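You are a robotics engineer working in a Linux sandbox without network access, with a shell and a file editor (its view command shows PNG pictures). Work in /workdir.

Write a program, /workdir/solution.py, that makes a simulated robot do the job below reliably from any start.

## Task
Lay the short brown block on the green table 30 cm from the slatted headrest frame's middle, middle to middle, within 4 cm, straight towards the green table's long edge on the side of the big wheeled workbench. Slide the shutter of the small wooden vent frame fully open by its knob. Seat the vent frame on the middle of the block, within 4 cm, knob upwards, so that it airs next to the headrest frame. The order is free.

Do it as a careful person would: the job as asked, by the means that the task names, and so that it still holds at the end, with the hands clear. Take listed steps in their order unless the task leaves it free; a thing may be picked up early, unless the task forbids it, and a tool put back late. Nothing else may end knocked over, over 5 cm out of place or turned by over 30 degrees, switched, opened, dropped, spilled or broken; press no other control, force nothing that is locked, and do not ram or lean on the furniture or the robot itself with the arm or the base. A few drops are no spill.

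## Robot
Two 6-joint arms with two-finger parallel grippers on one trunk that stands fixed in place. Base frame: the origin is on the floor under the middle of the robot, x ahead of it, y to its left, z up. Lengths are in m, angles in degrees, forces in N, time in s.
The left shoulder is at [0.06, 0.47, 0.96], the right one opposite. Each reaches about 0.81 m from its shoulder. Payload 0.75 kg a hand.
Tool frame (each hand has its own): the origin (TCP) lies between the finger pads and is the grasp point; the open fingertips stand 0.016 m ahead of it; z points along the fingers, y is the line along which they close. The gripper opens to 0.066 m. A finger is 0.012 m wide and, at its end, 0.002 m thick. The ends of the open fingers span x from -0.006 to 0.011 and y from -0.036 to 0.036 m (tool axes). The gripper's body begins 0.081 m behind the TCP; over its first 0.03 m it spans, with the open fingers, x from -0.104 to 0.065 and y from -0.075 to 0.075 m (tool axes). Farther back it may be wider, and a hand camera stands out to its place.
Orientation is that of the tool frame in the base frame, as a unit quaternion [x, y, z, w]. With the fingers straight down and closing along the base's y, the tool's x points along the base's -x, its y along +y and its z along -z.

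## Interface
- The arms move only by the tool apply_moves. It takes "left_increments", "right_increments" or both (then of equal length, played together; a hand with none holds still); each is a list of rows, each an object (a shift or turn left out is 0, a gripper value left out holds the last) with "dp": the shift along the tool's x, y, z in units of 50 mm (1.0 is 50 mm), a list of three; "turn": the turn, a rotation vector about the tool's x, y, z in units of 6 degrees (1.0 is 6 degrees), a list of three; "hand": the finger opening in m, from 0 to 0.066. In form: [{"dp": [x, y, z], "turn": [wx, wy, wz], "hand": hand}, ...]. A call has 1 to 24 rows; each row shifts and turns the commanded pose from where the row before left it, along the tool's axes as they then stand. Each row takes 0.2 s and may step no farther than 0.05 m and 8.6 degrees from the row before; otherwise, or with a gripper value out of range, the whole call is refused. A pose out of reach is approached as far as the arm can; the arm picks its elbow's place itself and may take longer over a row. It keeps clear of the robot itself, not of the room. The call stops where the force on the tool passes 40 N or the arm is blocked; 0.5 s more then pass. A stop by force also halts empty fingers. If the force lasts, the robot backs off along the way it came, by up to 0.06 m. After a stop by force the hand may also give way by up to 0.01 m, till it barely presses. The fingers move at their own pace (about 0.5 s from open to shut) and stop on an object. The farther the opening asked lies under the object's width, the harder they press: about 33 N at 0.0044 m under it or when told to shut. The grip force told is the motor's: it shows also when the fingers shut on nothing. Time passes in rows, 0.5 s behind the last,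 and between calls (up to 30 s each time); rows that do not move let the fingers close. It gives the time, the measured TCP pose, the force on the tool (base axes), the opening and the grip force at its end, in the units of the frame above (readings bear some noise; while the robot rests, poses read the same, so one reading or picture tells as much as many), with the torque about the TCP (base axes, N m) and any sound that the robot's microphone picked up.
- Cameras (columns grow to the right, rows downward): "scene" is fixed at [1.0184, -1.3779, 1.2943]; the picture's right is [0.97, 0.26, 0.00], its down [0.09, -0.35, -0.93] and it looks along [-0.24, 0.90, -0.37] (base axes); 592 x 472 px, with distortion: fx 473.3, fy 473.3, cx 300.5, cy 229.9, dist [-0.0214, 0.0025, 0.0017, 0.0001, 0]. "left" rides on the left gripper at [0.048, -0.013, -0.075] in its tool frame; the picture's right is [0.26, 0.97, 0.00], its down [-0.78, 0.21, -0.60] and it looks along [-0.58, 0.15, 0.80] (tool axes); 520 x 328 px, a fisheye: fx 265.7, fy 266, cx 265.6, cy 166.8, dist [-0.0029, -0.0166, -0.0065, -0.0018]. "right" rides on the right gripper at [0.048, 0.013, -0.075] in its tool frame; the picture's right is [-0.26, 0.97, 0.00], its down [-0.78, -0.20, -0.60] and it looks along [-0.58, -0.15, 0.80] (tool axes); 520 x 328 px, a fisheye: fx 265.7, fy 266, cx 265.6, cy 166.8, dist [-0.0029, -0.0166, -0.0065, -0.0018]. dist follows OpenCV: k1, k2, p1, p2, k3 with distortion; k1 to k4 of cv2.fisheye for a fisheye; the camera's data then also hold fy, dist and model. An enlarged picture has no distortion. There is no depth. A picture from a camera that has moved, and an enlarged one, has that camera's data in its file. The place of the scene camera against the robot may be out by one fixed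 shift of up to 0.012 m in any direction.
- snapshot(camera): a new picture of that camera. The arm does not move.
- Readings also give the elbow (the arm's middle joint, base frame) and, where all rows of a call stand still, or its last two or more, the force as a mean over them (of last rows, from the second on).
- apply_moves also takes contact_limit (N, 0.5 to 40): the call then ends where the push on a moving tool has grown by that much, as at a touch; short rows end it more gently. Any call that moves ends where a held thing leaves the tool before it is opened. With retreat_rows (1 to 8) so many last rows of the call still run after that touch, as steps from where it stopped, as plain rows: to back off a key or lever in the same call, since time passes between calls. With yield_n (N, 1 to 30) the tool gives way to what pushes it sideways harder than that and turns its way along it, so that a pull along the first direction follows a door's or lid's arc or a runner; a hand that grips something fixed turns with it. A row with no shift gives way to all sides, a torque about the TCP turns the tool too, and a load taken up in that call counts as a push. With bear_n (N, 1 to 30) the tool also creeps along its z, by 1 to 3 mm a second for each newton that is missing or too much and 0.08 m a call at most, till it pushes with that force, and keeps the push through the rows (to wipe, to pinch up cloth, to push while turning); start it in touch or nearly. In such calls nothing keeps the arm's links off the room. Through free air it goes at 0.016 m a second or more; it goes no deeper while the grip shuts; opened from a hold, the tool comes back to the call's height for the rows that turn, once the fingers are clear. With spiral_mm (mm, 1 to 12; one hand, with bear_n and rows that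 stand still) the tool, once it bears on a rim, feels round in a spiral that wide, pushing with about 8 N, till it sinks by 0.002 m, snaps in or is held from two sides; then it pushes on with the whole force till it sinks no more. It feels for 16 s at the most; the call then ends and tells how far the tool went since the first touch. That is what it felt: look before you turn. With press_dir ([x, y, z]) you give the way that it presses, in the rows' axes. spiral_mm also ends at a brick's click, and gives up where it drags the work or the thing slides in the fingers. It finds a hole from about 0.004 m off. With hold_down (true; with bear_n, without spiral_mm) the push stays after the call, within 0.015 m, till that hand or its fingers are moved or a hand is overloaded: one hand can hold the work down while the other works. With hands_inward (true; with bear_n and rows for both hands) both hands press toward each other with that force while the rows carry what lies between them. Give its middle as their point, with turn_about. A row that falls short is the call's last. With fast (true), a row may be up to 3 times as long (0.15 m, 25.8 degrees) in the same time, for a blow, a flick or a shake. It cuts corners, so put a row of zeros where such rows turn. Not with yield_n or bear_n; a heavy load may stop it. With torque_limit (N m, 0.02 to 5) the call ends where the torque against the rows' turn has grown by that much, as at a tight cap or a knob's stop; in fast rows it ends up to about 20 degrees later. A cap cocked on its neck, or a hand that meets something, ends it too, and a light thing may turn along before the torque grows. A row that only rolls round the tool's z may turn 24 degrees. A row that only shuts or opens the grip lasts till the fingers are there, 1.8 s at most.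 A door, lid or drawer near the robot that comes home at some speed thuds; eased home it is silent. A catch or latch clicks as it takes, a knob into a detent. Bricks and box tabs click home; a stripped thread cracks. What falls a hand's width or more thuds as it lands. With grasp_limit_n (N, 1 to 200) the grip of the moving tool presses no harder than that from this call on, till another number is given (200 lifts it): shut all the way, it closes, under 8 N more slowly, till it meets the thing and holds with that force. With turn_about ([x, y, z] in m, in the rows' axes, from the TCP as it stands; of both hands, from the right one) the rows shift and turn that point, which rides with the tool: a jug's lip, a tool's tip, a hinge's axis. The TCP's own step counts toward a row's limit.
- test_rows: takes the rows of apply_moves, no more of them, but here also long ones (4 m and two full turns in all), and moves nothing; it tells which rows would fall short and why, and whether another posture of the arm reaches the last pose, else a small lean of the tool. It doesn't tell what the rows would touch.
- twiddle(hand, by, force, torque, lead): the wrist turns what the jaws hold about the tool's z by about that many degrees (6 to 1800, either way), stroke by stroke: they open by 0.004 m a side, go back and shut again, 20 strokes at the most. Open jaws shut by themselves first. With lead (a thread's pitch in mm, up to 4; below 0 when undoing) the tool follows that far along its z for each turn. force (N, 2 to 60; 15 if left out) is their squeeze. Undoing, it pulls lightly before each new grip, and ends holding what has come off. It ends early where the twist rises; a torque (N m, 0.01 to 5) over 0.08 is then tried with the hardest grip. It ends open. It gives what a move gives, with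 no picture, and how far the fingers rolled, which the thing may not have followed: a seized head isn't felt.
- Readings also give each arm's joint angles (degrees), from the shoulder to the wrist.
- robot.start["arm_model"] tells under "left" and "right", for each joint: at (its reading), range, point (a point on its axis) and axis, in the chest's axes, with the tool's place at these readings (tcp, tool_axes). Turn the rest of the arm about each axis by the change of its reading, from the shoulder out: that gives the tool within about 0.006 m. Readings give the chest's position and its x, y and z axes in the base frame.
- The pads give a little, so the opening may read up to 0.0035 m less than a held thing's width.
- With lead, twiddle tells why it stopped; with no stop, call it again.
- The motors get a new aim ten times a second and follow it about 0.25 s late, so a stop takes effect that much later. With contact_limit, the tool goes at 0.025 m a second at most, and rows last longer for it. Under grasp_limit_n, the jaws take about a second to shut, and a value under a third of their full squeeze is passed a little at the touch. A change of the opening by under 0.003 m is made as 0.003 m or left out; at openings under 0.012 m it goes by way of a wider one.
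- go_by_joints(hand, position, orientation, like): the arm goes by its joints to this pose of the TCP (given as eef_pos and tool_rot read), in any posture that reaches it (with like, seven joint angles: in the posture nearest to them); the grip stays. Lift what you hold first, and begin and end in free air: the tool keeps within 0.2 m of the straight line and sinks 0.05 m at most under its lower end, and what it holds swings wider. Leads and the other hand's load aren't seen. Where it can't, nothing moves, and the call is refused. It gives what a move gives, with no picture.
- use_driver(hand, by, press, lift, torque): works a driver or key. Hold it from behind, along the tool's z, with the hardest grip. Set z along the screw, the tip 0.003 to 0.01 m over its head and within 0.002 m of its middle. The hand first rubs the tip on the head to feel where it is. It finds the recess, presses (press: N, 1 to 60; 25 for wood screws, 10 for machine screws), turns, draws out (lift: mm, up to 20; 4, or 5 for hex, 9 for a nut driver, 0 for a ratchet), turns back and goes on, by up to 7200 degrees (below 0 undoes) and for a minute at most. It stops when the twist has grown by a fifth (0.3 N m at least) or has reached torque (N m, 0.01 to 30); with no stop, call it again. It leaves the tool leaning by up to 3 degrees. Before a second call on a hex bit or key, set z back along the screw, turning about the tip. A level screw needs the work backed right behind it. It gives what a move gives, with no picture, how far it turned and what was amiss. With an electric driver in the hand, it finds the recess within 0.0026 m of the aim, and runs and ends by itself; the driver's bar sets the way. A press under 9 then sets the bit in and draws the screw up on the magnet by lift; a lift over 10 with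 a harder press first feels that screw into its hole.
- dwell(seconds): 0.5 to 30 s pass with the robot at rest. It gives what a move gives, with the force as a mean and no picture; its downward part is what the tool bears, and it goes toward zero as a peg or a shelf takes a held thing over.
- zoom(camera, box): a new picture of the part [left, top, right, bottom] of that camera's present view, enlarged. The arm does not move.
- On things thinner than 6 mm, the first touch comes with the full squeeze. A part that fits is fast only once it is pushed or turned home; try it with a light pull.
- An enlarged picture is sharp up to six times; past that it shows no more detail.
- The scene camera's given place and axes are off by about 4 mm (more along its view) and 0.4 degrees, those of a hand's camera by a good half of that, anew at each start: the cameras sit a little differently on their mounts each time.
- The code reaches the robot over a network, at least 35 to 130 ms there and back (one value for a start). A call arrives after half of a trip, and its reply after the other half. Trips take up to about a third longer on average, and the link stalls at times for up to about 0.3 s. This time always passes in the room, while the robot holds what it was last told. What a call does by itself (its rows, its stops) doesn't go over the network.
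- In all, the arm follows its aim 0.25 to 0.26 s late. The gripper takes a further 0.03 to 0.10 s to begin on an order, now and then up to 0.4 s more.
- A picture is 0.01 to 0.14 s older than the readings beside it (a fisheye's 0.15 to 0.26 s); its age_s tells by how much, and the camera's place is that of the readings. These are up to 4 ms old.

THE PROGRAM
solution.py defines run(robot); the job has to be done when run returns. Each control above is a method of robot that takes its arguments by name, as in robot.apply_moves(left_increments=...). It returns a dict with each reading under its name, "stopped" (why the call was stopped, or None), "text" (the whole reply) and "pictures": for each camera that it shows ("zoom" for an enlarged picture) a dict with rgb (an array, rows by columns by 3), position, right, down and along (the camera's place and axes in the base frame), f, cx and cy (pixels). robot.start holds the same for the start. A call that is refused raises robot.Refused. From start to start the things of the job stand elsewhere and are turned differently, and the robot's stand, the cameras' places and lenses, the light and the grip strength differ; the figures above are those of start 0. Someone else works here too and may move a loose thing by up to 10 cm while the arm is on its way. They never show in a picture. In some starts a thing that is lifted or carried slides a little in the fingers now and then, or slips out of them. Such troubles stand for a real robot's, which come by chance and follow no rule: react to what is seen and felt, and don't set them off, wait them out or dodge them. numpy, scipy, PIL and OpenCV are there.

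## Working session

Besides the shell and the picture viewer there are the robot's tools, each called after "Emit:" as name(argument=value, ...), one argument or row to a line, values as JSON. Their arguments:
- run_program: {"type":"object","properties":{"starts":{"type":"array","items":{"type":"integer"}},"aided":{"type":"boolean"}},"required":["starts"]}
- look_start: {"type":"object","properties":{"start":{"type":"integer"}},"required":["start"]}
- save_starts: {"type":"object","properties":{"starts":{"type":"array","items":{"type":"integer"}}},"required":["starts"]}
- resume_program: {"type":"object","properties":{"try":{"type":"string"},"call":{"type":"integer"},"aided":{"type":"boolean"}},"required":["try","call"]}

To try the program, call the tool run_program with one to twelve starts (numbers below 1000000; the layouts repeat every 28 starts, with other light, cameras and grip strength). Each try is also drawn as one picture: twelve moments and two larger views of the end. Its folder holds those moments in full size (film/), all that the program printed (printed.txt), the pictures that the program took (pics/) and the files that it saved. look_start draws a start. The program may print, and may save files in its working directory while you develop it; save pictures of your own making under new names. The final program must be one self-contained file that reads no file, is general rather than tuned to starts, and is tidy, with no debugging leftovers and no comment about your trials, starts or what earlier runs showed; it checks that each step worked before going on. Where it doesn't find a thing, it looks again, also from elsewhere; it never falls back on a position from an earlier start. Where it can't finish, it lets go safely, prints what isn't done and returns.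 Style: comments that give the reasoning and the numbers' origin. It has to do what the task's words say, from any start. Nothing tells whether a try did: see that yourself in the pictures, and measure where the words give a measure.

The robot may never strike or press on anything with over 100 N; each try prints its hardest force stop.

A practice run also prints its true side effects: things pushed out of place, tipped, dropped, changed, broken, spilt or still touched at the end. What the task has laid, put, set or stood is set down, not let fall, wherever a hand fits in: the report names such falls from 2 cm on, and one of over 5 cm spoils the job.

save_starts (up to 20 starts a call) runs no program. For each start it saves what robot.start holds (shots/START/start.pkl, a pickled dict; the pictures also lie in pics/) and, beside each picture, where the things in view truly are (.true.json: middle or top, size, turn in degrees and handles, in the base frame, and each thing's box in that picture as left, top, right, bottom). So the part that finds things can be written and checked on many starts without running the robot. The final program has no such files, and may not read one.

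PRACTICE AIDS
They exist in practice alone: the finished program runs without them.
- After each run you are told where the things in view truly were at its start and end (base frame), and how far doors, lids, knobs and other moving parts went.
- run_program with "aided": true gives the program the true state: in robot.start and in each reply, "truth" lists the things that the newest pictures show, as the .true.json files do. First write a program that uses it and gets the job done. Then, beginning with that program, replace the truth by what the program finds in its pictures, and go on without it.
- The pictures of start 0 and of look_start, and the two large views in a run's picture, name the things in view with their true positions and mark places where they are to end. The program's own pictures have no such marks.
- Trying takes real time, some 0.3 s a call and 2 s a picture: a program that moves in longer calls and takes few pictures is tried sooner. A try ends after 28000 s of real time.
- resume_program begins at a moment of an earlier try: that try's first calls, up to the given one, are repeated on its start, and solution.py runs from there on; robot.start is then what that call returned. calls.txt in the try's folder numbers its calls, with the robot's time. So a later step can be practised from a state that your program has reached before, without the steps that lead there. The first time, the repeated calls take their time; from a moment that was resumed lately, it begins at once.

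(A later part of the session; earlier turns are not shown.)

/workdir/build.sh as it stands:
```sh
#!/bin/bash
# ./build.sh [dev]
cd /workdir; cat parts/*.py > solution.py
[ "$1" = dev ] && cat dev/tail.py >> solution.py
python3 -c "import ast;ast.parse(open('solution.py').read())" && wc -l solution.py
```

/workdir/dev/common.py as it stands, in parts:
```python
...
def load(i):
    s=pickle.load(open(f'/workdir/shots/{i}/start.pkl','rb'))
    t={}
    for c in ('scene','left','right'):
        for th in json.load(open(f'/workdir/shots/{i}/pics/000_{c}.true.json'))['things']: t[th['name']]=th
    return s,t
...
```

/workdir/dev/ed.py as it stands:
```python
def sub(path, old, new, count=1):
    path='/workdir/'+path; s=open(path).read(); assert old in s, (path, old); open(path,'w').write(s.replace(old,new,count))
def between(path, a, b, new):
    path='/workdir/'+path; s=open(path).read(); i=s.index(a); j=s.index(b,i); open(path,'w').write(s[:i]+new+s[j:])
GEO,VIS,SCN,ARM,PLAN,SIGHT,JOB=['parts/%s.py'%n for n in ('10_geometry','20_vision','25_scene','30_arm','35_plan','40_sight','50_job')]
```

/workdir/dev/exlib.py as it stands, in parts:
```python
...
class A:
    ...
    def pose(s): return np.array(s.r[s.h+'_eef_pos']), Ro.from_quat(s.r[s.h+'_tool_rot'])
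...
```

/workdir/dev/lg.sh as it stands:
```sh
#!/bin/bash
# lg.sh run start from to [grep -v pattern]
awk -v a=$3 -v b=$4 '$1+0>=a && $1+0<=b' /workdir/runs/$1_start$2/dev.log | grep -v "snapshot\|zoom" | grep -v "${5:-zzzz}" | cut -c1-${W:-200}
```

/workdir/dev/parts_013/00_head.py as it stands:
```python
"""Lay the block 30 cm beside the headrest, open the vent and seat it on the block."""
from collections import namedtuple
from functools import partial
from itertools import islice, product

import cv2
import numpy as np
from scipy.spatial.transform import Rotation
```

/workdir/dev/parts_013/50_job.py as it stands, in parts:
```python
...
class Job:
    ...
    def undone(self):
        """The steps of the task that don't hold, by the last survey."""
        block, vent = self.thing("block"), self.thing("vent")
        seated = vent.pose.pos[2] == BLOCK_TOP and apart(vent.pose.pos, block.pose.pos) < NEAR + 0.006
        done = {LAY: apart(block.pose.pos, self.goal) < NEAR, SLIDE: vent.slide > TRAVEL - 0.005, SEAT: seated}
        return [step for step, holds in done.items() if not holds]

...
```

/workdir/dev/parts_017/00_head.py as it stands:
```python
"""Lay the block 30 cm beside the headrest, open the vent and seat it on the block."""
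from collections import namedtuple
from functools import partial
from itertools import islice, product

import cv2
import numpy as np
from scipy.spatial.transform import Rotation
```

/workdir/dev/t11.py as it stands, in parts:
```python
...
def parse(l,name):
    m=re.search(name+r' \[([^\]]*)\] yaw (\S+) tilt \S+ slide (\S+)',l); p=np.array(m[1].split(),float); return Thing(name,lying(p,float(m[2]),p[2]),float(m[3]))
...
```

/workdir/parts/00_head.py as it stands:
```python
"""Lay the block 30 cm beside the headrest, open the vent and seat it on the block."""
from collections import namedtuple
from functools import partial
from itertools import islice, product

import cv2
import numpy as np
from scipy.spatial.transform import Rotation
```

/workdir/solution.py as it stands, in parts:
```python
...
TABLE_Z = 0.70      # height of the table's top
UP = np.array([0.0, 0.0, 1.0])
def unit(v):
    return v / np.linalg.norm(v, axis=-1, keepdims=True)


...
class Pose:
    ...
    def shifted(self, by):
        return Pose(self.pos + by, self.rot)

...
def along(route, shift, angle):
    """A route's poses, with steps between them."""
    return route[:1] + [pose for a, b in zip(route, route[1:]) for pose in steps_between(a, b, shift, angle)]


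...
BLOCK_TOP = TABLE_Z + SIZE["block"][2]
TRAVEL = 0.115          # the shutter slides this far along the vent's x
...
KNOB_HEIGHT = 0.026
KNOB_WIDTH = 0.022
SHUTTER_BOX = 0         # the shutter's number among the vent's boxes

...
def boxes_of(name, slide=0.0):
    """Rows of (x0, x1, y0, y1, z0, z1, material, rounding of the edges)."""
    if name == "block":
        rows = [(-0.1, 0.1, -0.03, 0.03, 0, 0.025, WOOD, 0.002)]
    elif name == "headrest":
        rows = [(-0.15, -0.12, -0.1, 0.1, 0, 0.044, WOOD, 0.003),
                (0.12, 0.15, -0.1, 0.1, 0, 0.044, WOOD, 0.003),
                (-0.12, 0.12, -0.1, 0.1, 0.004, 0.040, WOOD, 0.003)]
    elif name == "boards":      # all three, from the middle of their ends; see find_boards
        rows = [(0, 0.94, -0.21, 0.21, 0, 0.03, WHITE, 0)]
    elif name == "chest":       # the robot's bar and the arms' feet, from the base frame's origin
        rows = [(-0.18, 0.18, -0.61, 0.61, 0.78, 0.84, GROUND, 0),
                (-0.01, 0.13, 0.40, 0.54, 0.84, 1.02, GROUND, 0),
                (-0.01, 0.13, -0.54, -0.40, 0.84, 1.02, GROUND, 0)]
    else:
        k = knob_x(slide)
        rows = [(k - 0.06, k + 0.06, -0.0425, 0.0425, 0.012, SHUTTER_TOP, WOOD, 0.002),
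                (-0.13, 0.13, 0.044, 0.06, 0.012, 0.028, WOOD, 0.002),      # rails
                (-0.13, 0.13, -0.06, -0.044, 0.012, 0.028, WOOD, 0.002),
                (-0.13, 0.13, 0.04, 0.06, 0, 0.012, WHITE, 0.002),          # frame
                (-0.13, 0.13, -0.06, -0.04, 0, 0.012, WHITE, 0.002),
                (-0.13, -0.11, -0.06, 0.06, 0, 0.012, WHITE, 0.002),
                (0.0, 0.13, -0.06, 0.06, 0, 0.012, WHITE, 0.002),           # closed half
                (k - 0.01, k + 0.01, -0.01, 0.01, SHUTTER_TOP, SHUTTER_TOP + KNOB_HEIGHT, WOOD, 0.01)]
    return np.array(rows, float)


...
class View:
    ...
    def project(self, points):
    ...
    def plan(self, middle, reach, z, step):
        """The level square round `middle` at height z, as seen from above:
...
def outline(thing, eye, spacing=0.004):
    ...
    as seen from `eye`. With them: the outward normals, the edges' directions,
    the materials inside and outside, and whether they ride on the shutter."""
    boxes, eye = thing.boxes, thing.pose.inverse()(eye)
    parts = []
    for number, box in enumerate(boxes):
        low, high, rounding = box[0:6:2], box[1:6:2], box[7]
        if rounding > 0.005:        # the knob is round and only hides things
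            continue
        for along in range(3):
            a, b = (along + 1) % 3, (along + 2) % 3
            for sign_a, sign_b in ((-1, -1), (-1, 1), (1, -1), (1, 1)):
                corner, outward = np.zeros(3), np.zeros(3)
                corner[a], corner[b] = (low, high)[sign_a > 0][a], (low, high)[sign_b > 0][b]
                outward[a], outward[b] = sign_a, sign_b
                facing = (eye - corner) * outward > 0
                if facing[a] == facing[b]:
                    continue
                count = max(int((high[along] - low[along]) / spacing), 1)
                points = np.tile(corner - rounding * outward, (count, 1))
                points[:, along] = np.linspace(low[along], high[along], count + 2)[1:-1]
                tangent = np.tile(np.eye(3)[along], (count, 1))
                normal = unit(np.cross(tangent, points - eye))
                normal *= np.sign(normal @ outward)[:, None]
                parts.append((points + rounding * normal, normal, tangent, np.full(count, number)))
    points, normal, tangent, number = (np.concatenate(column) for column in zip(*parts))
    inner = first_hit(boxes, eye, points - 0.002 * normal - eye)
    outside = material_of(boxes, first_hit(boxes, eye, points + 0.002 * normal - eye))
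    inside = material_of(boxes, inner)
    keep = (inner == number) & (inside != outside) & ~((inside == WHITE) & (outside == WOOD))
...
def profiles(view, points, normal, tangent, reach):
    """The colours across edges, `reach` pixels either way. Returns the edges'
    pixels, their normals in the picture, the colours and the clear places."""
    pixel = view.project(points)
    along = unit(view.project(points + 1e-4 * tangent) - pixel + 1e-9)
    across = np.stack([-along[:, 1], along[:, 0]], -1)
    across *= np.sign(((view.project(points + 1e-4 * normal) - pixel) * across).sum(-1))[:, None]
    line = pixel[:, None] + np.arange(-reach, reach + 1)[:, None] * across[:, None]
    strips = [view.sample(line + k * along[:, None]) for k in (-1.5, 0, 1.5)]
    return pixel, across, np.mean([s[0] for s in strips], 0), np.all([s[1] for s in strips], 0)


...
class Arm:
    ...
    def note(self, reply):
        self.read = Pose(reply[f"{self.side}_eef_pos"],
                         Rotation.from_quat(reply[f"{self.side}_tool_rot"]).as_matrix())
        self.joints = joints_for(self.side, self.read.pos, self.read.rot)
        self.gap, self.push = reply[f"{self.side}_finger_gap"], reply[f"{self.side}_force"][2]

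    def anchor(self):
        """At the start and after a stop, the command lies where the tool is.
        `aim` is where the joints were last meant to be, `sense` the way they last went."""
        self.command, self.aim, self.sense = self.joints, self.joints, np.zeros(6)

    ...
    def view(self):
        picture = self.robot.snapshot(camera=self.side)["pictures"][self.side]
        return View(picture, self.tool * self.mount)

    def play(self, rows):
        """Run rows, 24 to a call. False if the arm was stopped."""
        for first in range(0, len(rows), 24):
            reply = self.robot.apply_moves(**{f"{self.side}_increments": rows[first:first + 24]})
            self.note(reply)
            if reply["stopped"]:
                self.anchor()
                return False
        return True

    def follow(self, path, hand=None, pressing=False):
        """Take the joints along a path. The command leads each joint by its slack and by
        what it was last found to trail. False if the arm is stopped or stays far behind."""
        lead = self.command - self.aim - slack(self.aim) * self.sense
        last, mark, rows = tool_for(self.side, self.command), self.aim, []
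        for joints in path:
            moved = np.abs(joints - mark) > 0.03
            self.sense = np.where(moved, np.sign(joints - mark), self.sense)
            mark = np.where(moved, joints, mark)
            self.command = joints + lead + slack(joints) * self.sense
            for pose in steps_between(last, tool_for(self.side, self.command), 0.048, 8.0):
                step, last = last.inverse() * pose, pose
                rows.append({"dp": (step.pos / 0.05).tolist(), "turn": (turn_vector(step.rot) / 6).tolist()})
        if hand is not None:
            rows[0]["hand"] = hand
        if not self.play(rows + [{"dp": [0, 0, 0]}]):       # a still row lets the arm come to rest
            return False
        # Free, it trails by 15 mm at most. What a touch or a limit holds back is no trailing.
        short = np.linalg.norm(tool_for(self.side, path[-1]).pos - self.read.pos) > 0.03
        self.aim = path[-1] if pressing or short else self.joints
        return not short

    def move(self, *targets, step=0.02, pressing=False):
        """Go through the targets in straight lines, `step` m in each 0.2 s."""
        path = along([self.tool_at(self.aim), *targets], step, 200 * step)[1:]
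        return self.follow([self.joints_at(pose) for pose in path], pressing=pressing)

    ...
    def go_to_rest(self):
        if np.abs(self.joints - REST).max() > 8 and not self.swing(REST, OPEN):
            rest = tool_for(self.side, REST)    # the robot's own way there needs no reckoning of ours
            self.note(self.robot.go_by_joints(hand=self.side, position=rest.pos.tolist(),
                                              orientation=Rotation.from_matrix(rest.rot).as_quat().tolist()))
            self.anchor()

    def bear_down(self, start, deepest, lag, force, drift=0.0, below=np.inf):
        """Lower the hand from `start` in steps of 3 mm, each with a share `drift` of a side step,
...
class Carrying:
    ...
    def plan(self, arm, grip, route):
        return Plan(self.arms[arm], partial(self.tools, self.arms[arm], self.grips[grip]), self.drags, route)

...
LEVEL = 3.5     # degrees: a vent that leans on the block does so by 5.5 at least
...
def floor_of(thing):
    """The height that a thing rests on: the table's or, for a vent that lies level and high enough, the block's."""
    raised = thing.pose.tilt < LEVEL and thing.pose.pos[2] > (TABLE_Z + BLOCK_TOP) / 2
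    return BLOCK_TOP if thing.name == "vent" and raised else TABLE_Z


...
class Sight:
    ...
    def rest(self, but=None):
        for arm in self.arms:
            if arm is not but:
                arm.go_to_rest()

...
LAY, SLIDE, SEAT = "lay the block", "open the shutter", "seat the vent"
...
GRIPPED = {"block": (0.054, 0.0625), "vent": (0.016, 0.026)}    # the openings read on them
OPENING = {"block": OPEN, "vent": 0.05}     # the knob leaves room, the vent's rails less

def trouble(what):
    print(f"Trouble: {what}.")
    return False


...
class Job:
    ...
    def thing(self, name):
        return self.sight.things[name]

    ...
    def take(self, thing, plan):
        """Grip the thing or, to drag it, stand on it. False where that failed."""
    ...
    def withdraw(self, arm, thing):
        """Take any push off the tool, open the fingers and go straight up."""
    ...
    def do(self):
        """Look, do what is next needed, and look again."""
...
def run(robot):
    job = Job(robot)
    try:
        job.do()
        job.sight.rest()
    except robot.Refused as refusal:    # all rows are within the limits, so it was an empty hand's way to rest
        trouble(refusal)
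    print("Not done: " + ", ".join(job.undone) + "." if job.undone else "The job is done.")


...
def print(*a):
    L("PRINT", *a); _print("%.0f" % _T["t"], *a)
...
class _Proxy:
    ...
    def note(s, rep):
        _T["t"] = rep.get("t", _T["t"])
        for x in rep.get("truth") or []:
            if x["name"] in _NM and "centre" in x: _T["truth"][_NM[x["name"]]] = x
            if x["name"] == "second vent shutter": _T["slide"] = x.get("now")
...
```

```bash
cd /workdir && W=175 dev/lg.sh 024 8 60 97 "settle\|meet\|near\|headrest" | tail -28; echo; W=175 dev/lg.sh 024 25 96 131 "settle\|meet\|near\|headrest" | tail -18; for s in 19 2 0 11 27 25 12; do grep -A3 "bear_down" runs/024_start$s/dev.log | grep -B1 -A2 " 1[5-9] rows" | cut -c1-120 | head -4; done
```

```text
  64.9    #47 r 19 rows [0.4126, -0.0673, 0.8543] F [-9.0, -12.3, 3.0] gap 0.066 grip 0.1  
  66.5    #49 r 4 rows [0.4385, -0.0596, 0.8046] F [-11.1, -12.8, 3.4] gap 0.066 grip 0.1  
  68.0    #51 r 3 rows [0.445, -0.0537, 0.7827] F [-10.4, -13.7, 5.6] gap 0.066 grip 0.1  
  69.2    #53 r 2 rows [0.4478, -0.0543, 0.7737] F [2.4, 4.1, 5.0] gap 0.066 grip 0.0  
  70.9    #55 r 3 rows [0.4476, -0.0543, 0.7729] F [2.2, 4.1, 4.9] gap 0.05 grip 0.2  
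  72.7    #56 r 6 rows [0.448, -0.0559, 0.7479] F [-7.4, -8.4, 5.2] gap 0.05 grip 0.0  
  73.7    #57 r 2 rows [0.4481, -0.056, 0.7439] F [-12.6, -13.0, 5.5] gap 0.05 grip 0.1  
  75.1    #58 r 3 rows [0.449, -0.0559, 0.7439] F [-4.1, -4.6, 5.3] gap 0.0209 grip 27.8  
  76.2    #59 r 2 rows [0.4506, -0.0539, 0.7437] F [-10.1, -10.9, 10.4] gap 0.0209 grip 27.5  
  77.2    #60 r 2 rows [0.4515, -0.0529, 0.7438] F [-11.5, -13.7, 13.2] gap 0.0209 grip 28.3  
  78.2    #61 r 2 rows [0.452, -0.0517, 0.7437] F [-11.9, -10.7, 14.3] gap 0.0209 grip 27.8  
  79.2    #62 r 2 rows [0.4529, -0.0501, 0.7435] F [-11.8, -12.0, 17.6] gap 0.0209 grip 28.1  
  80.3    #63 r 2 rows [0.4535, -0.0487, 0.7433] F [-12.1, -12.3, 18.5] gap 0.0209 grip 27.8  
  80.3 bear_down depth 15 z - start -0.7 push 18.5
  84.3    #64 r 17 rows [0.4114, 0.0572, 0.7415] F [-8.9, -23.0, 15.6] gap 0.0209 grip 28.4  
  85.3    #65 r 2 rows [0.4099, 0.0628, 0.7413] F [-7.8, -20.1, 15.4] gap 0.0209 grip 28.0  
  86.6    #66 r 3 rows [0.4098, 0.064, 0.7414] F [-12.6, -26.1, 6.5] gap 0.0209 grip 28.1  
  88.0    #67 r 3 rows [0.4098, 0.0645, 0.7418] F [1.1, 1.7, 5.0] gap 0.0499 grip 0.0  
  89.6    #68 r 5 rows [0.407, 0.0596, 0.7564] F [8.7, 15.1, -8.8] gap 0.0499 grip 0.1  
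  91.5    #69 r 6 rows [0.3809, 0.0561, 0.8429] F [13.0, 24.6, -5.6] gap 0.0499 grip 0.2  
  96.7    #70 r 23 rows [0.348, -0.4681, 1.1848] F [11.8, 1.6, 9.4] gap 0.0659 grip 0.0  
  96.7 scene_fit vent vent [0.4294 0.0143 0.699 ] yaw 112.1 tilt 0.2 slide 0.1006 sup 0.98 shown 0.98 TRUE [0.432, 0.012, 0.714] yaw 112.0 tilt 0 0.1015
  96.7 scene_fit block block [ 0.4648 -0.2859  0.6993] yaw -44.1 tilt 0.0 slide 0.0000 sup 1.00 shown 0.92 TRUE [0.465, -0.294, 0.712] yaw -45.0 tilt 0 
  96.7 PRINT Opening the shutter with the left hand.
  96.7 PLAN l tilt 12 at [43. -2. 43.] yaw -90 via 0 dyaw 0 to [0.4189 0.0431 0.7   ] q [[-54.0, 54.0, 67.0, 12.0, 58.0, -85.0], [-53.0, 48.0, 78.0, 13.0, 53.0, -86.0]]

 108.7    #83 r 2 rows [0.3828, -0.0556, 0.7711] F [2.6, 2.3, 3.9] gap 0.0661 grip 0.1  
 111.3    #85 r 3 rows [0.3817, -0.0562, 0.7693] F [-4.3, -7.7, 4.4] gap 0.0499 grip 0.2  
 113.1    #86 r 6 rows [0.3844, -0.0563, 0.7419] F [-9.8, -10.8, 5.9] gap 0.0499 grip 0.1  
 114.7    #87 r 3 rows [0.3847, -0.0561, 0.7415] F [-12.1, -15.3, 6.1] gap 0.0209 grip 33.0  
 115.8    #88 r 3 rows [0.3776, -0.0635, 0.7436] F [12.7, 15.5, -11.2] gap 0.0209 grip 33.3  
 115.8 held  [  3.3 -57.2  40.2] -> vent [ 0.4063 -0.0313  0.7016] yaw -145.5 tilt 0.4 slide 0.1144 sup 0.99 shown 1.00 TRUE [0.424, -0.031, 0.715] yaw -146.0 tilt 1 0.115
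 117.2    #90 r 3 rows [0.3743, -0.0617, 0.7561] F [13.2, 15.0, -11.5] gap 0.0209 grip 32.7  
 120.2    #92 r 10 rows [0.3822, -0.1194, 0.7871] F [5.0, 4.3, 0.8] gap 0.0 grip 25.6 stopped in row 10 (right hand): the held thing left the tool; the commanded pose is now t
 120.2 PRINT Trouble: the vent slipped out of the fingers.
 121.2    #93 r 2 rows [0.3821, -0.1195, 0.787] F [3.5, 3.9, 0.6] gap 0.0 grip 25.8  
 122.7    #94 r 5 rows [0.3804, -0.1217, 0.8135] F [0.2, 1.1, -8.4] gap 0.0 grip 26.2  
 124.3    #95 r 5 rows [0.3818, -0.1203, 0.8897] F [4.7, 6.0, -5.2] gap 0.0 grip 26.0  
 129.7    #96 r 24 rows [0.3719, -0.4522, 1.1665] F [10.4, 2.7, 6.6] gap 0.0655 grip 0.1  
 130.9    #97 r 3 rows [0.352, -0.4743, 1.1813] F [10.6, 0.9, 7.5] gap 0.0655 grip 0.0  
 130.9 scene_fit vent vent [ 0.4144 -0.0908  0.7049] yaw -155.7 tilt 0.5 slide 0.1065 sup 1.00 shown 0.94 TRUE [0.427, -0.084, 0.714] yaw -156.0 tilt 0 0.1068
 130.9 scene_fit block block [ 0.4335 -0.2609  0.7056] yaw 171.0 tilt 0.4 slide 0.0000 sup 1.00 shown 0.83 TRUE [0.443, -0.251, 0.712] yaw -9.0 tilt 0 
 130.9 PRINT Opening the shutter with the right hand.
 130.9 PLAN r tilt 12 at [49. -2. 43.] yaw -90 via 0 dyaw 0 to [ 0.3876 -0.0943  0.7   ] q [[44.0, 43.0, 88.0, 15.0, 47.0, -79.0], [45.0, 40.0, 94.0, 15.0, 44.0, -79.0]]
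 113.5 bear_down depth 15 z - start -3.3 push 20.9
 117.5    #90 r 17 rows [0.3315, -0.2418, 0.7382] F [9.3, 7.4, 10.4] gap 0.0213 grip 21.8  
 118.4    #91 r 2 rows [0.3286, -0.2438, 0.7384] F [14.7, 9.9, 8.4] gap 0.0213 grip 22.1  
 119.4    #92 r 2 rows [0.3232, -0.2474, 0.7383] F [15.3, 8.6, 7.8] gap 0.0213 grip 21.4  
 131.1 bear_down depth 15 z - start -0.5 push 18.5
 135.1    #101 r 17 rows [0.3277, -0.1149, 0.7419] F [7.6, 15.8, 3.4] gap 0.0212 grip 26.1  
 136.1    #102 r 2 rows [0.3281, -0.121, 0.7414] F [8.0, 17.6, 4.2] gap 0.0212 grip 25.9  
 137.1    #103 r 2 rows [0.3284, -0.1279, 0.7415] F [6.9, 17.1, 3.5] gap 0.0212 grip 25.9  
  85.2 bear_down depth 15 z - start -0.6 push 21.2
  89.2    #70 l 17 rows [0.335, 0.1475, 0.7431] F [9.5, -8.9, 10.9] gap 0.021 grip 32.9  
  90.1    #71 l 2 rows [0.3318, 0.1496, 0.7427] F [14.1, -9.8, 9.0] gap 0.021 grip 33.0  
  91.1    #72 l 2 rows [0.3263, 0.152, 0.7427] F [14.0, -10.2, 9.3] gap 0.021 grip 33.2  
  74.2 bear_down depth 15 z - start -3.3 push 19.1
  78.1    #65 l 17 rows [0.3552, 0.1663, 0.7382] F [12.2, -7.4, 12.4] gap 0.0211 grip 29.1  
  79.1    #66 l 2 rows [0.3504, 0.1662, 0.7386] F [15.4, -9.5, 8.9] gap 0.0211 grip 29.0  
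  80.0    #67 l 2 rows [0.3436, 0.1661, 0.7386] F [15.0, -11.4, 7.7] gap 0.0211 grip 29.2  
  89.5 bear_down depth 15 z - start -0.6 push 20.1
  93.5    #70 r 17 rows [0.3487, -0.0038, 0.7415] F [-8.2, -19.9, 19.7] gap 0.0207 grip 33.0  
  94.5    #71 r 2 rows [0.3462, 0.0002, 0.7412] F [-6.0, -18.8, 15.5] gap 0.0207 grip 33.7  
  95.5    #72 r 2 rows [0.3423, 0.0047, 0.7407] F [-5.1, -19.4, 17.1] gap 0.0207 grip 32.4  
  78.7 bear_down depth 15 z - start -0.2 push 15.4
  82.7    #65 l 17 rows [0.3928, -0.0534, 0.7491] F [-8.3, 16.0, 14.2] gap 0.0209 grip 33.2  
  83.7    #66 l 2 rows [0.3927, -0.0535, 0.7491] F [-1.4, 12.8, 14.2] gap 0.0209 grip 32.8  
  84.6    #67 l 2 rows [0.3866, -0.0583, 0.749] F [-6.5, 17.0, 13.6] gap 0.0209 grip 33.1  
  95.9 bear_down depth 15 z - start -0.6 push 17.3
  99.9    #79 l 17 rows [0.4305, 0.1968, 0.7407] F [13.3, -6.4, 6.7] gap 0.0208 grip 32.9  
 100.9    #80 l 2 rows [0.4265, 0.1995, 0.7408] F [16.5, -9.8, 6.1] gap 0.021 grip 33.1  
 101.8    #81 l 2 rows [0.4189, 0.2039, 0.7409] F [16.0, -8.3, 5.8] gap 0.021 grip 33.3  
```

```bash
cd /workdir && cat > dev/fault_short.py <<'E'
# dev only: open the shutter 12 mm short at first and overlook that till the vent is seated
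_os, _rv, _H = Job.open_shutter, Job.review, {"n": 0}
def _open(self, vent, plan):
    global TRAVEL
    if _H["n"]: return _os(self, vent, plan)
    arm = plan.arm
    if self.take(vent, plan):
        _H["n"] = 1
        start, axis = arm.tool, vent.pose.rot[:, 0]
        pressed = start.shifted(-arm.bear_down(start, 0.015, 0.013, 12) * UP)
        arm.move(pressed.shifted(0.104 * axis), step=0.008, pressing=True); vent.slide = 0.1
    self.withdraw(arm, vent); return True
def _review(self):
    _rv(self)
    if _H["n"] == 1:
        if SEAT not in self.undone: _H["n"] = 2; print("TEST: seated with slide", self.thing("vent").slide)
        elif SLIDE in self.undone: self.undone.remove(SLIDE)
Job.open_shutter, Job.review = _open, _review
E
./build.sh dev && cat dev/fault_short.py >> solution.py
```

```text
1552 solution.py
```

Emit:
run_program(
  starts=[19,2,20,13,15,8],
  aided=true,
)

```text
start 19: the program ran to its end; ended at 175 s after 134 calls; force stops 0; side effects: none; picture: runs/025_start19/film.png
truly, at the start (base frame, m): seasoned sample middle [0.395, -0.491, 0.712], turned 139.0 degrees; green steel table top [0.495, -0.742, 0.7], turned 135.0 degrees; second vent shutter middle [0.42, -0.137, 0.719], slid to 0.0 (shut 0.0, open 0.115); sliding vent middle [0.367, -0.162, 0.714], turned -155.0 degrees
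truly, at the end (base frame, m): seasoned sample middle [0.241, -0.524, 0.712], turned 154.0 degrees; green steel table top [0.495, -0.742, 0.7], turned 135.0 degrees; second vent shutter middle [0.289, -0.557, 0.744], slid to 0.115 (shut 0.0, open 0.115); sliding vent middle [0.246, -0.519, 0.739], turned -41.0 degrees
truly, parts that move: second vent shutter slides from 0 (shut) to 115 (open) mm: 0 at the start, 0 to 115 on the way, 115 at the end
goal [ 0.2312 -0.5432  0.7   ] table -45.3 boards -42.0
33 Carrying the block with the right hand.
38 Trouble: the block is not where it was seen.
45 Carrying the block with the right hand.
111 Carrying the vent with the right hand.
hand_fit vent True
174 TEST: seated with slide 0.11420508349882745
174 The job is done.
calls 134 cpu 22

start 2: the program ran to its end; ended at 227 s after 178 calls; force stops 0; side effects: none; picture: runs/025_start2/film.png
truly, at the start (base frame, m): seasoned sample middle [0.622, 0.141, 0.712], turned -104.0 degrees; green steel table top [0.775, 0.424, 0.7], turned -90.0 degrees; second vent shutter middle [0.316, 0.008, 0.719], slid to 0.0 (shut 0.0, open 0.115); sliding vent middle [0.316, -0.05, 0.714], turned -90.0 degrees
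truly, at the end (base frame, m): seasoned sample middle [0.552, 0.04, 0.712], turned -63.0 degrees; green steel table top [0.775, 0.424, 0.7], turned -90.0 degrees; second vent shutter middle [0.587, -0.018, 0.744], slid to 0.1148 (shut 0.0, open 0.115); sliding vent middle [0.561, 0.032, 0.739], turned -62.0 degrees
truly, parts that move: second vent shutter slides from 0 (shut) to 115 (open) mm: 0 at the start, 0 to 115 on the way, 114.8 at the end
goal [0.5572 0.0376 0.7   ] table 90.2 boards 89.5
28 Dragging the block with the left hand.
57 Carrying the block with the left hand.
127 Carrying the vent with the right hand.
136 Trouble: the vent is not where it was seen.
147 Carrying the vent with the right hand.
193 TEST: seated with slide 0.11076188199635686
193 Opening the shutter with the right hand.
226 The job is done.
calls 178 cpu 20

start 20: the program ran to its end; ended at 212 s after 169 calls; force stops 0; side effects: none; picture: runs/025_start20/film.png
truly, at the start (base frame, m): seasoned sample middle [0.587, 0.147, 0.712], turned -93.0 degrees; green steel table top [0.874, -0.225, 0.7], turned 180.0 degrees; second vent shutter middle [0.458, 0.238, 0.719], slid to 0.0 (shut 0.0, open 0.115); sliding vent middle [0.4, 0.238, 0.714], turned 180.0 degrees; cabin headrest middle [0.555, -0.277, 0.722], turned 180.0 degrees
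truly, at the end (base frame, m): seasoned sample middle [0.555, 0.024, 0.712], turned -151.0 degrees; green steel table top [0.874, -0.225, 0.7], turned 180.0 degrees; second vent shutter middle [0.515, -0.005, 0.744], slid to 0.115 (shut 0.0, open 0.115); sliding vent middle [0.565, 0.023, 0.739], turned -151.0 degrees
truly, parts that move: second vent shutter slides from 0 (shut) to 115 (open) mm: 0 at the start, 0 to 115 on the way, 115 at the end
goal [0.5527 0.0206 0.7   ] table 0.1 boards 1.5
26 Dragging the block with the left hand.
57 Carrying the block with the right hand.
133 Carrying the vent with the left hand.
178 TEST: seated with slide 0.11114121120241241
178 Opening the shutter with the left hand.
212 The job is done.
calls 169 cpu 18

start 13: the program ran to its end; ended at 172 s after 139 calls; force stops 0; side effects: none; picture: runs/025_start13/film.png
truly, at the start (base frame, m): seasoned sample middle [0.561, -0.148, 0.712], turned 70.0 degrees; green steel table top [0.874, -0.225, 0.7], turned 180.0 degrees; second vent shutter middle [0.432, 0.061, 0.719], slid to 0.0 (shut 0.0, open 0.115); sliding vent middle [0.382, 0.091, 0.714], turned 150.0 degrees; cabin headrest middle [0.467, -0.489, 0.722], turned 180.0 degrees
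truly, at the end (base frame, m): seasoned sample middle [0.476, -0.179, 0.712], turned 99.0 degrees; green steel table top [0.874, -0.225, 0.7], turned 180.0 degrees; second vent shutter middle [0.476, -0.12, 0.744], slid to 0.1149 (shut 0.0, open 0.115); sliding vent middle [0.485, -0.176, 0.739], turned 99.0 degrees
truly, parts that move: second vent shutter slides from 0 (shut) to 115 (open) mm: 0 at the start, 0 to 115 on the way, 114.9 at the end
goal [ 0.4583 -0.1864  0.7   ] table 0.4 boards 1.0
25 Carrying the block with the right hand.
94 Carrying the vent with the right hand.
138 TEST: seated with slide 0.10401059514923572
138 Opening the shutter with the right hand.
171 The job is done.
calls 139 cpu 16

start 15: the program ran to its end; ended at 249 s after 202 calls; force stops 0; side effects: none; picture: runs/025_start15/film.png
truly, at the start (base frame, m): seasoned sample middle [0.568, 0.134, 0.712], turned 133.0 degrees; green steel table top [0.625, 0.374, 0.7], turned -90.0 degrees; second vent shutter middle [0.262, -0.062, 0.719], slid to 0.0 (shut 0.0, open 0.115); sliding vent middle [0.308, -0.097, 0.714], turned -37.0 degrees
truly, at the end (base frame, m): seasoned sample middle [0.581, -0.079, 0.712], turned 56.0 degrees; green steel table top [0.625, 0.374, 0.7], turned -90.0 degrees; second vent shutter middle [0.553, -0.128, 0.744], slid to 0.115 (shut 0.0, open 0.115); sliding vent middle [0.585, -0.081, 0.739], turned -124.0 degrees
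truly, parts that move: second vent shutter slides from 0 (shut) to 115 (open) mm: 0 at the start, 0 to 115 on the way, 115 at the end
goal [ 0.5817 -0.0831  0.7   ] table 90.3 boards 92.0
28 Carrying the block with the left hand.
38 Trouble: the block is not where it was seen.
46 Carrying the block with the left hand.
67 Trouble: the block slipped out of the fingers.
74 Carrying the block with the left hand.
111 Carrying the block with the right hand.
183 Carrying the vent with the right hand.
201 Trouble: the vent slipped out of the fingers.
208 Carrying the vent with the right hand.
248 TEST: seated with slide 0.11465055082580362
248 The job is done.
calls 202 cpu 27

start 8: the program ran to its end; ended at 164 s after 125 calls; force stops 0; side effects: none; picture: runs/025_start8/film.png
truly, at the start (base frame, m): seasoned sample middle [0.52, -0.236, 0.712], turned -30.0 degrees; green steel table top [0.874, -0.225, 0.7], turned 180.0 degrees; second vent shutter middle [0.448, -0.053, 0.719], slid to 0.0 (shut 0.0, open 0.115); sliding vent middle [0.426, 0.001, 0.714], turned 112.0 degrees; cabin headrest middle [0.465, -0.6, 0.722], turned 180.0 degrees
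truly, at the end (base frame, m): seasoned sample middle [0.466, -0.292, 0.712], turned -45.0 degrees; green steel table top [0.874, -0.225, 0.7], turned 180.0 degrees; second vent shutter middle [0.434, -0.245, 0.744], slid to 0.115 (shut 0.0, open 0.115); sliding vent middle [0.474, -0.285, 0.739], turned 136.0 degrees
truly, parts that move: second vent shutter slides from 0 (shut) to 115 (open) mm: 0 at the start, 0 to 115 on the way, 115 at the end
goal [ 0.4662 -0.2849  0.7   ] table -0.0 boards 1.0
27 Carrying the block with the right hand.
69 Trouble: the vent is not where it was seen.
114 Carrying the vent with the right hand.
159 TEST: seated with slide 0.11361966619907674
159 The job is done.
calls 125 cpu 20
```

```bash
cd /workdir && rm -rf dev/parts_025 && cp -r parts dev/parts_025 && python3 - <<'E'
import sys; sys.path.insert(0,'dev')
from ed import *
sub(GEO,"KNOB_WIDTH = 0.022\n","")
between(ARM,'    def play(self, rows):','    def follow(','''    def order(self, control, **arguments):
        """Give the robot one order to move. False if it refused, or stopped the arm."""
        try:
            reply = control(**arguments)
        except self.robot.Refused as refusal:
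            print(f"Refused: {refusal}")
            reply = None
        if reply:
            self.note(reply)
        if not reply or reply["stopped"]:
            self.anchor()
            return False
        return True

    def play(self, rows):
        """Run rows, 24 to a call, up to the first stop."""
        return all(self.order(self.robot.apply_moves, **{f"{self.side}_increments": rows[first:first + 24]})
                   for first in range(0, len(rows), 24))

''')
sub(ARM,'''            self.note(self.robot.go_by_joints(hand=self.side, position=rest.pos.tolist(),
                                              orientation=Rotation.from_matrix(rest.rot).as_quat().tolist()))
''','''            self.order(self.robot.go_by_joints, hand=self.side, position=rest.pos.tolist(),
                       orientation=Rotation.from_matrix(rest.rot).as_quat().tolist())
''')
sub(JOB,'''    try:
        job.do()
        job.sight.rest()
    except robot.Refused as refusal:    # all rows are within the limits, so it was an empty hand's way to rest
        trouble(refusal)
''','''    job.do()            # each of its moves ends with the thing set down and let go
    job.sight.rest()
''')
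sub(JOB,"# the knob leaves room, the vent's rails less","# at 5 cm the fingers stay between the vent's rails")
sub(SIGHT,'''    raised = thing.pose.tilt < LEVEL and thing.pose.pos[2] > (TABLE_Z + BLOCK_TOP) / 2
    return BLOCK_TOP if thing.name == "vent" and raised else TABLE_Z''','''    seated = thing.pose.tilt < LEVEL and thing.pose.pos[2] > (TABLE_Z + BLOCK_TOP) / 2
    return BLOCK_TOP if thing.name == "vent" and seated else TABLE_Z''')
sub(VIS,'''        for along in range(3):
            a, b = (along + 1) % 3, (along + 2) % 3''','''        for axis in range(3):
            a, b = (axis + 1) % 3, (axis + 2) % 3''')
sub(VIS,"count = max(int((high[along] - low[along]) / spacing), 1)","count = max(int((high[axis] - low[axis]) / spacing), 1)")
sub(VIS,"points[:, along] = np.linspace(low[along], high[along], count + 2)[1:-1]","points[:, axis] = np.linspace(low[axis], high[axis], count + 2)[1:-1]")
sub(VIS,"np.eye(3)[along]","np.eye(3)[axis]")
sub(VIS,'''    along = unit(view.project(points + 1e-4 * tangent) - pixel + 1e-9)
    across = np.stack([-along[:, 1], along[:, 0]], -1)''','''    course = unit(view.project(points + 1e-4 * tangent) - pixel + 1e-9)
    across = np.stack([-course[:, 1], course[:, 0]], -1)''')
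sub(VIS,"line + k * along[:, None]","line + k * course[:, None]")
sub(GEO,'''    if name == "block":
        rows = [(-0.1,''','''    if name == "block":
        rows = [(-0.1,''')
between('parts/00_head.py','"""Lay','from collections','''"""Lay the block 30 cm beside the headrest, open the vent and seat it on the block.

Things are found by fitting box models of them to edges in the pictures. The scene
camera gives the overview. A hand's camera guides the last centimetres to a grip and
watches what is carried, since the arm's readings are out by more than a grip allows.
After every move all things are looked at again, and the next move is the first step
that doesn't hold yet. So whatever slipped or was moved is simply taken up anew.
"""
''')
E
./build.sh; python3 -m pyflakes solution.py 2>&1 | head; awk 'length>120{print FILENAME": "FNR": "length}' solution.py; python3 - <<'E'
import ast,re,collections
s=open('/workdir/solution.py').read(); t=ast.parse(s)
names=[n.name for n in ast.walk(t) if isinstance(n,(ast.FunctionDef,ast.ClassDef))]+[x.id for n in t.body if isinstance(n,ast.Assign) for y in n.targets for x in ast.walk(y) if isinstance(x,ast.Name)]
print('used once:',[n for n in names if len(re.findall(r'\b'+n+r'\b',s))<2])
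top={n.name for n in t.body if isinstance(n,ast.FunctionDef)}
for f in ast.walk(t):
    if isinstance(f,ast.FunctionDef):
        sh={x.id for x in ast.walk(f) if isinstance(x,ast.Name) and isinstance(x.ctx,ast.Store)}|{a.arg for a in f.args.args}
        if sh&top: print('shadow',f.name,sh&top)
E
grep -n -i "trial\|earlier\|debug\|truth\|open(\|practice\|\bruns\b\|layout" solution.py
```

```text
1486 solution.py
python3.13: No module named pyflakes
used once: ['run', '__getitem__', '__mul__', '__call__']
```

```bash
cd /workdir && cat > dev/goals.py <<'E'
import json,glob,numpy as np
G={}
for p in glob.glob('/workdir/shots/*/pics/000_*.true.json'):
    n=int(p.split('/')[3])%28; T={t['name']:t for t in json.load(open(p))['things']}
    G.setdefault(n,{}).update({k:v for k,v in T.items() if k in('cabin headrest','green steel table')})
GOAL={}
for n in sorted(G):
    h=G[n].get('cabin headrest')
    if not h: continue
    yaw=np.radians(G[n]['green steel table']['yaw'] if 'green steel table' in G[n] else 180)
    GOAL[n]=np.array(h['centre'][:2])+0.3*np.array([np.sin(yaw),-np.cos(yaw)])
GOAL.setdefault(2,np.array([0.551,0.043])); GOAL.setdefault(19,np.array([0.250,-0.515]))
if __name__=='__main__':
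    for n in range(28): print(n,GOAL.get(n,np.zeros(2)).round(3),{k:(v.get('centre') or v.get('top'),v['yaw']) for k,v in G[n].items()})
E
python3 dev/goals.py | cut -c1-150; md5sum solution.py
```

```text
0 [ 0.393 -0.156] {'green steel table': ([0.874, -0.225, 0.7], 180.0), 'cabin headrest': ([0.393, -0.456, 0.722], 180.0)}
1 [ 0.487 -0.127] {'green steel table': ([0.874, -0.225, 0.7], 180.0), 'cabin headrest': ([0.487, -0.427, 0.722], 180.0)}
2 [0.551 0.043] {'green steel table': ([0.775, 0.424, 0.7], -90.0)}
3 [ 0.488 -0.216] {'green steel table': ([0.874, -0.225, 0.7], 180.0), 'cabin headrest': ([0.488, -0.516, 0.722], 180.0)}
4 [ 0.457 -0.041] {'green steel table': ([0.874, -0.225, 0.7], 180.0), 'cabin headrest': ([0.457, -0.341, 0.722], 180.0)}
5 [ 0.452 -0.13 ] {'green steel table': ([0.874, -0.225, 0.7], -180.0), 'cabin headrest': ([0.452, -0.43, 0.722], -180.0)}
6 [ 0.433 -0.292] {'green steel table': ([0.874, -0.225, 0.7], 180.0), 'cabin headrest': ([0.433, -0.592, 0.722], 180.0)}
7 [0.538 0.006] {'green steel table': ([0.874, -0.225, 0.7], -180.0), 'cabin headrest': ([0.538, -0.294, 0.722], -180.0)}
8 [ 0.465 -0.3  ] {'green steel table': ([0.874, -0.225, 0.7], 180.0), 'cabin headrest': ([0.465, -0.6, 0.722], 180.0)}
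9 [ 0.492 -0.166] {'cabin headrest': ([0.492, -0.466, 0.722], -180.0)}
10 [ 0.507 -0.094] {'green steel table': ([0.924, -0.275, 0.7], 180.0), 'cabin headrest': ([0.507, -0.394, 0.722], 180.0)}
11 [ 0.469 -0.105] {'green steel table': ([0.874, -0.225, 0.7], 180.0), 'cabin headrest': ([0.469, -0.405, 0.722], 180.0)}
12 [ 0.526 -0.094] {'green steel table': ([0.874, -0.225, 0.7], 180.0), 'cabin headrest': ([0.526, -0.394, 0.722], 180.0)}
13 [ 0.467 -0.189] {'green steel table': ([0.874, -0.225, 0.7], 180.0), 'cabin headrest': ([0.467, -0.489, 0.722], 180.0)}
14 [ 0.517 -0.1  ] {'green steel table': ([0.874, -0.225, 0.7], 180.0), 'cabin headrest': ([0.517, -0.4, 0.722], 180.0)}
15 [0. 0.] {'green steel table': ([0.625, 0.374, 0.7], -90.0)}
16 [ 0.521 -0.21 ] {'green steel table': ([0.874, -0.225, 0.7], 180.0), 'cabin headrest': ([0.521, -0.51, 0.722], 180.0)}
17 [ 0.397 -0.049] {'green steel table': ([0.874, -0.175, 0.7], 180.0), 'cabin headrest': ([0.397, -0.349, 0.722], 180.0)}
18 [ 0.465 -0.023] {'green steel table': ([0.874, -0.225, 0.7], -180.0), 'cabin headrest': ([0.465, -0.323, 0.722], -180.0)}
19 [ 0.25  -0.515] {'green steel table': ([0.495, -0.742, 0.7], 135.0)}
20 [0.555 0.023] {'green steel table': ([0.874, -0.225, 0.7], 180.0), 'cabin headrest': ([0.555, -0.277, 0.722], 180.0)}
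21 [0.514 0.023] {'cabin headrest': ([0.514, -0.277, 0.722], -180.0)}
22 [ 0.488 -0.296] {'green steel table': ([0.874, -0.225, 0.7], 180.0), 'cabin headrest': ([0.488, -0.596, 0.722], 180.0)}
23 [ 0.552 -0.126] {'green steel table': ([0.924, -0.225, 0.7], 180.0), 'cabin headrest': ([0.552, -0.426, 0.722], 180.0)}
24 [ 0.512 -0.148] {'green steel table': ([0.874, -0.225, 0.7], 180.0), 'cabin headrest': ([0.512, -0.448, 0.722], 180.0)}
25 [ 0.443 -0.255] {'green steel table': ([0.874, -0.225, 0.7], 180.0), 'cabin headrest': ([0.443, -0.555, 0.722], 180.0)}
26 [ 0.463 -0.217] {'green steel table': ([0.874, -0.225, 0.7], 180.0), 'cabin headrest': ([0.463, -0.517, 0.722], 180.0)}
27 [ 0.492 -0.293] {'green steel table': ([0.874, -0.225, 0.7], -180.0), 'cabin headrest': ([0.492, -0.593, 0.722], -180.0)}
01fe8ba1ab2a9ccd65004f2f12fca916  solution.py
```

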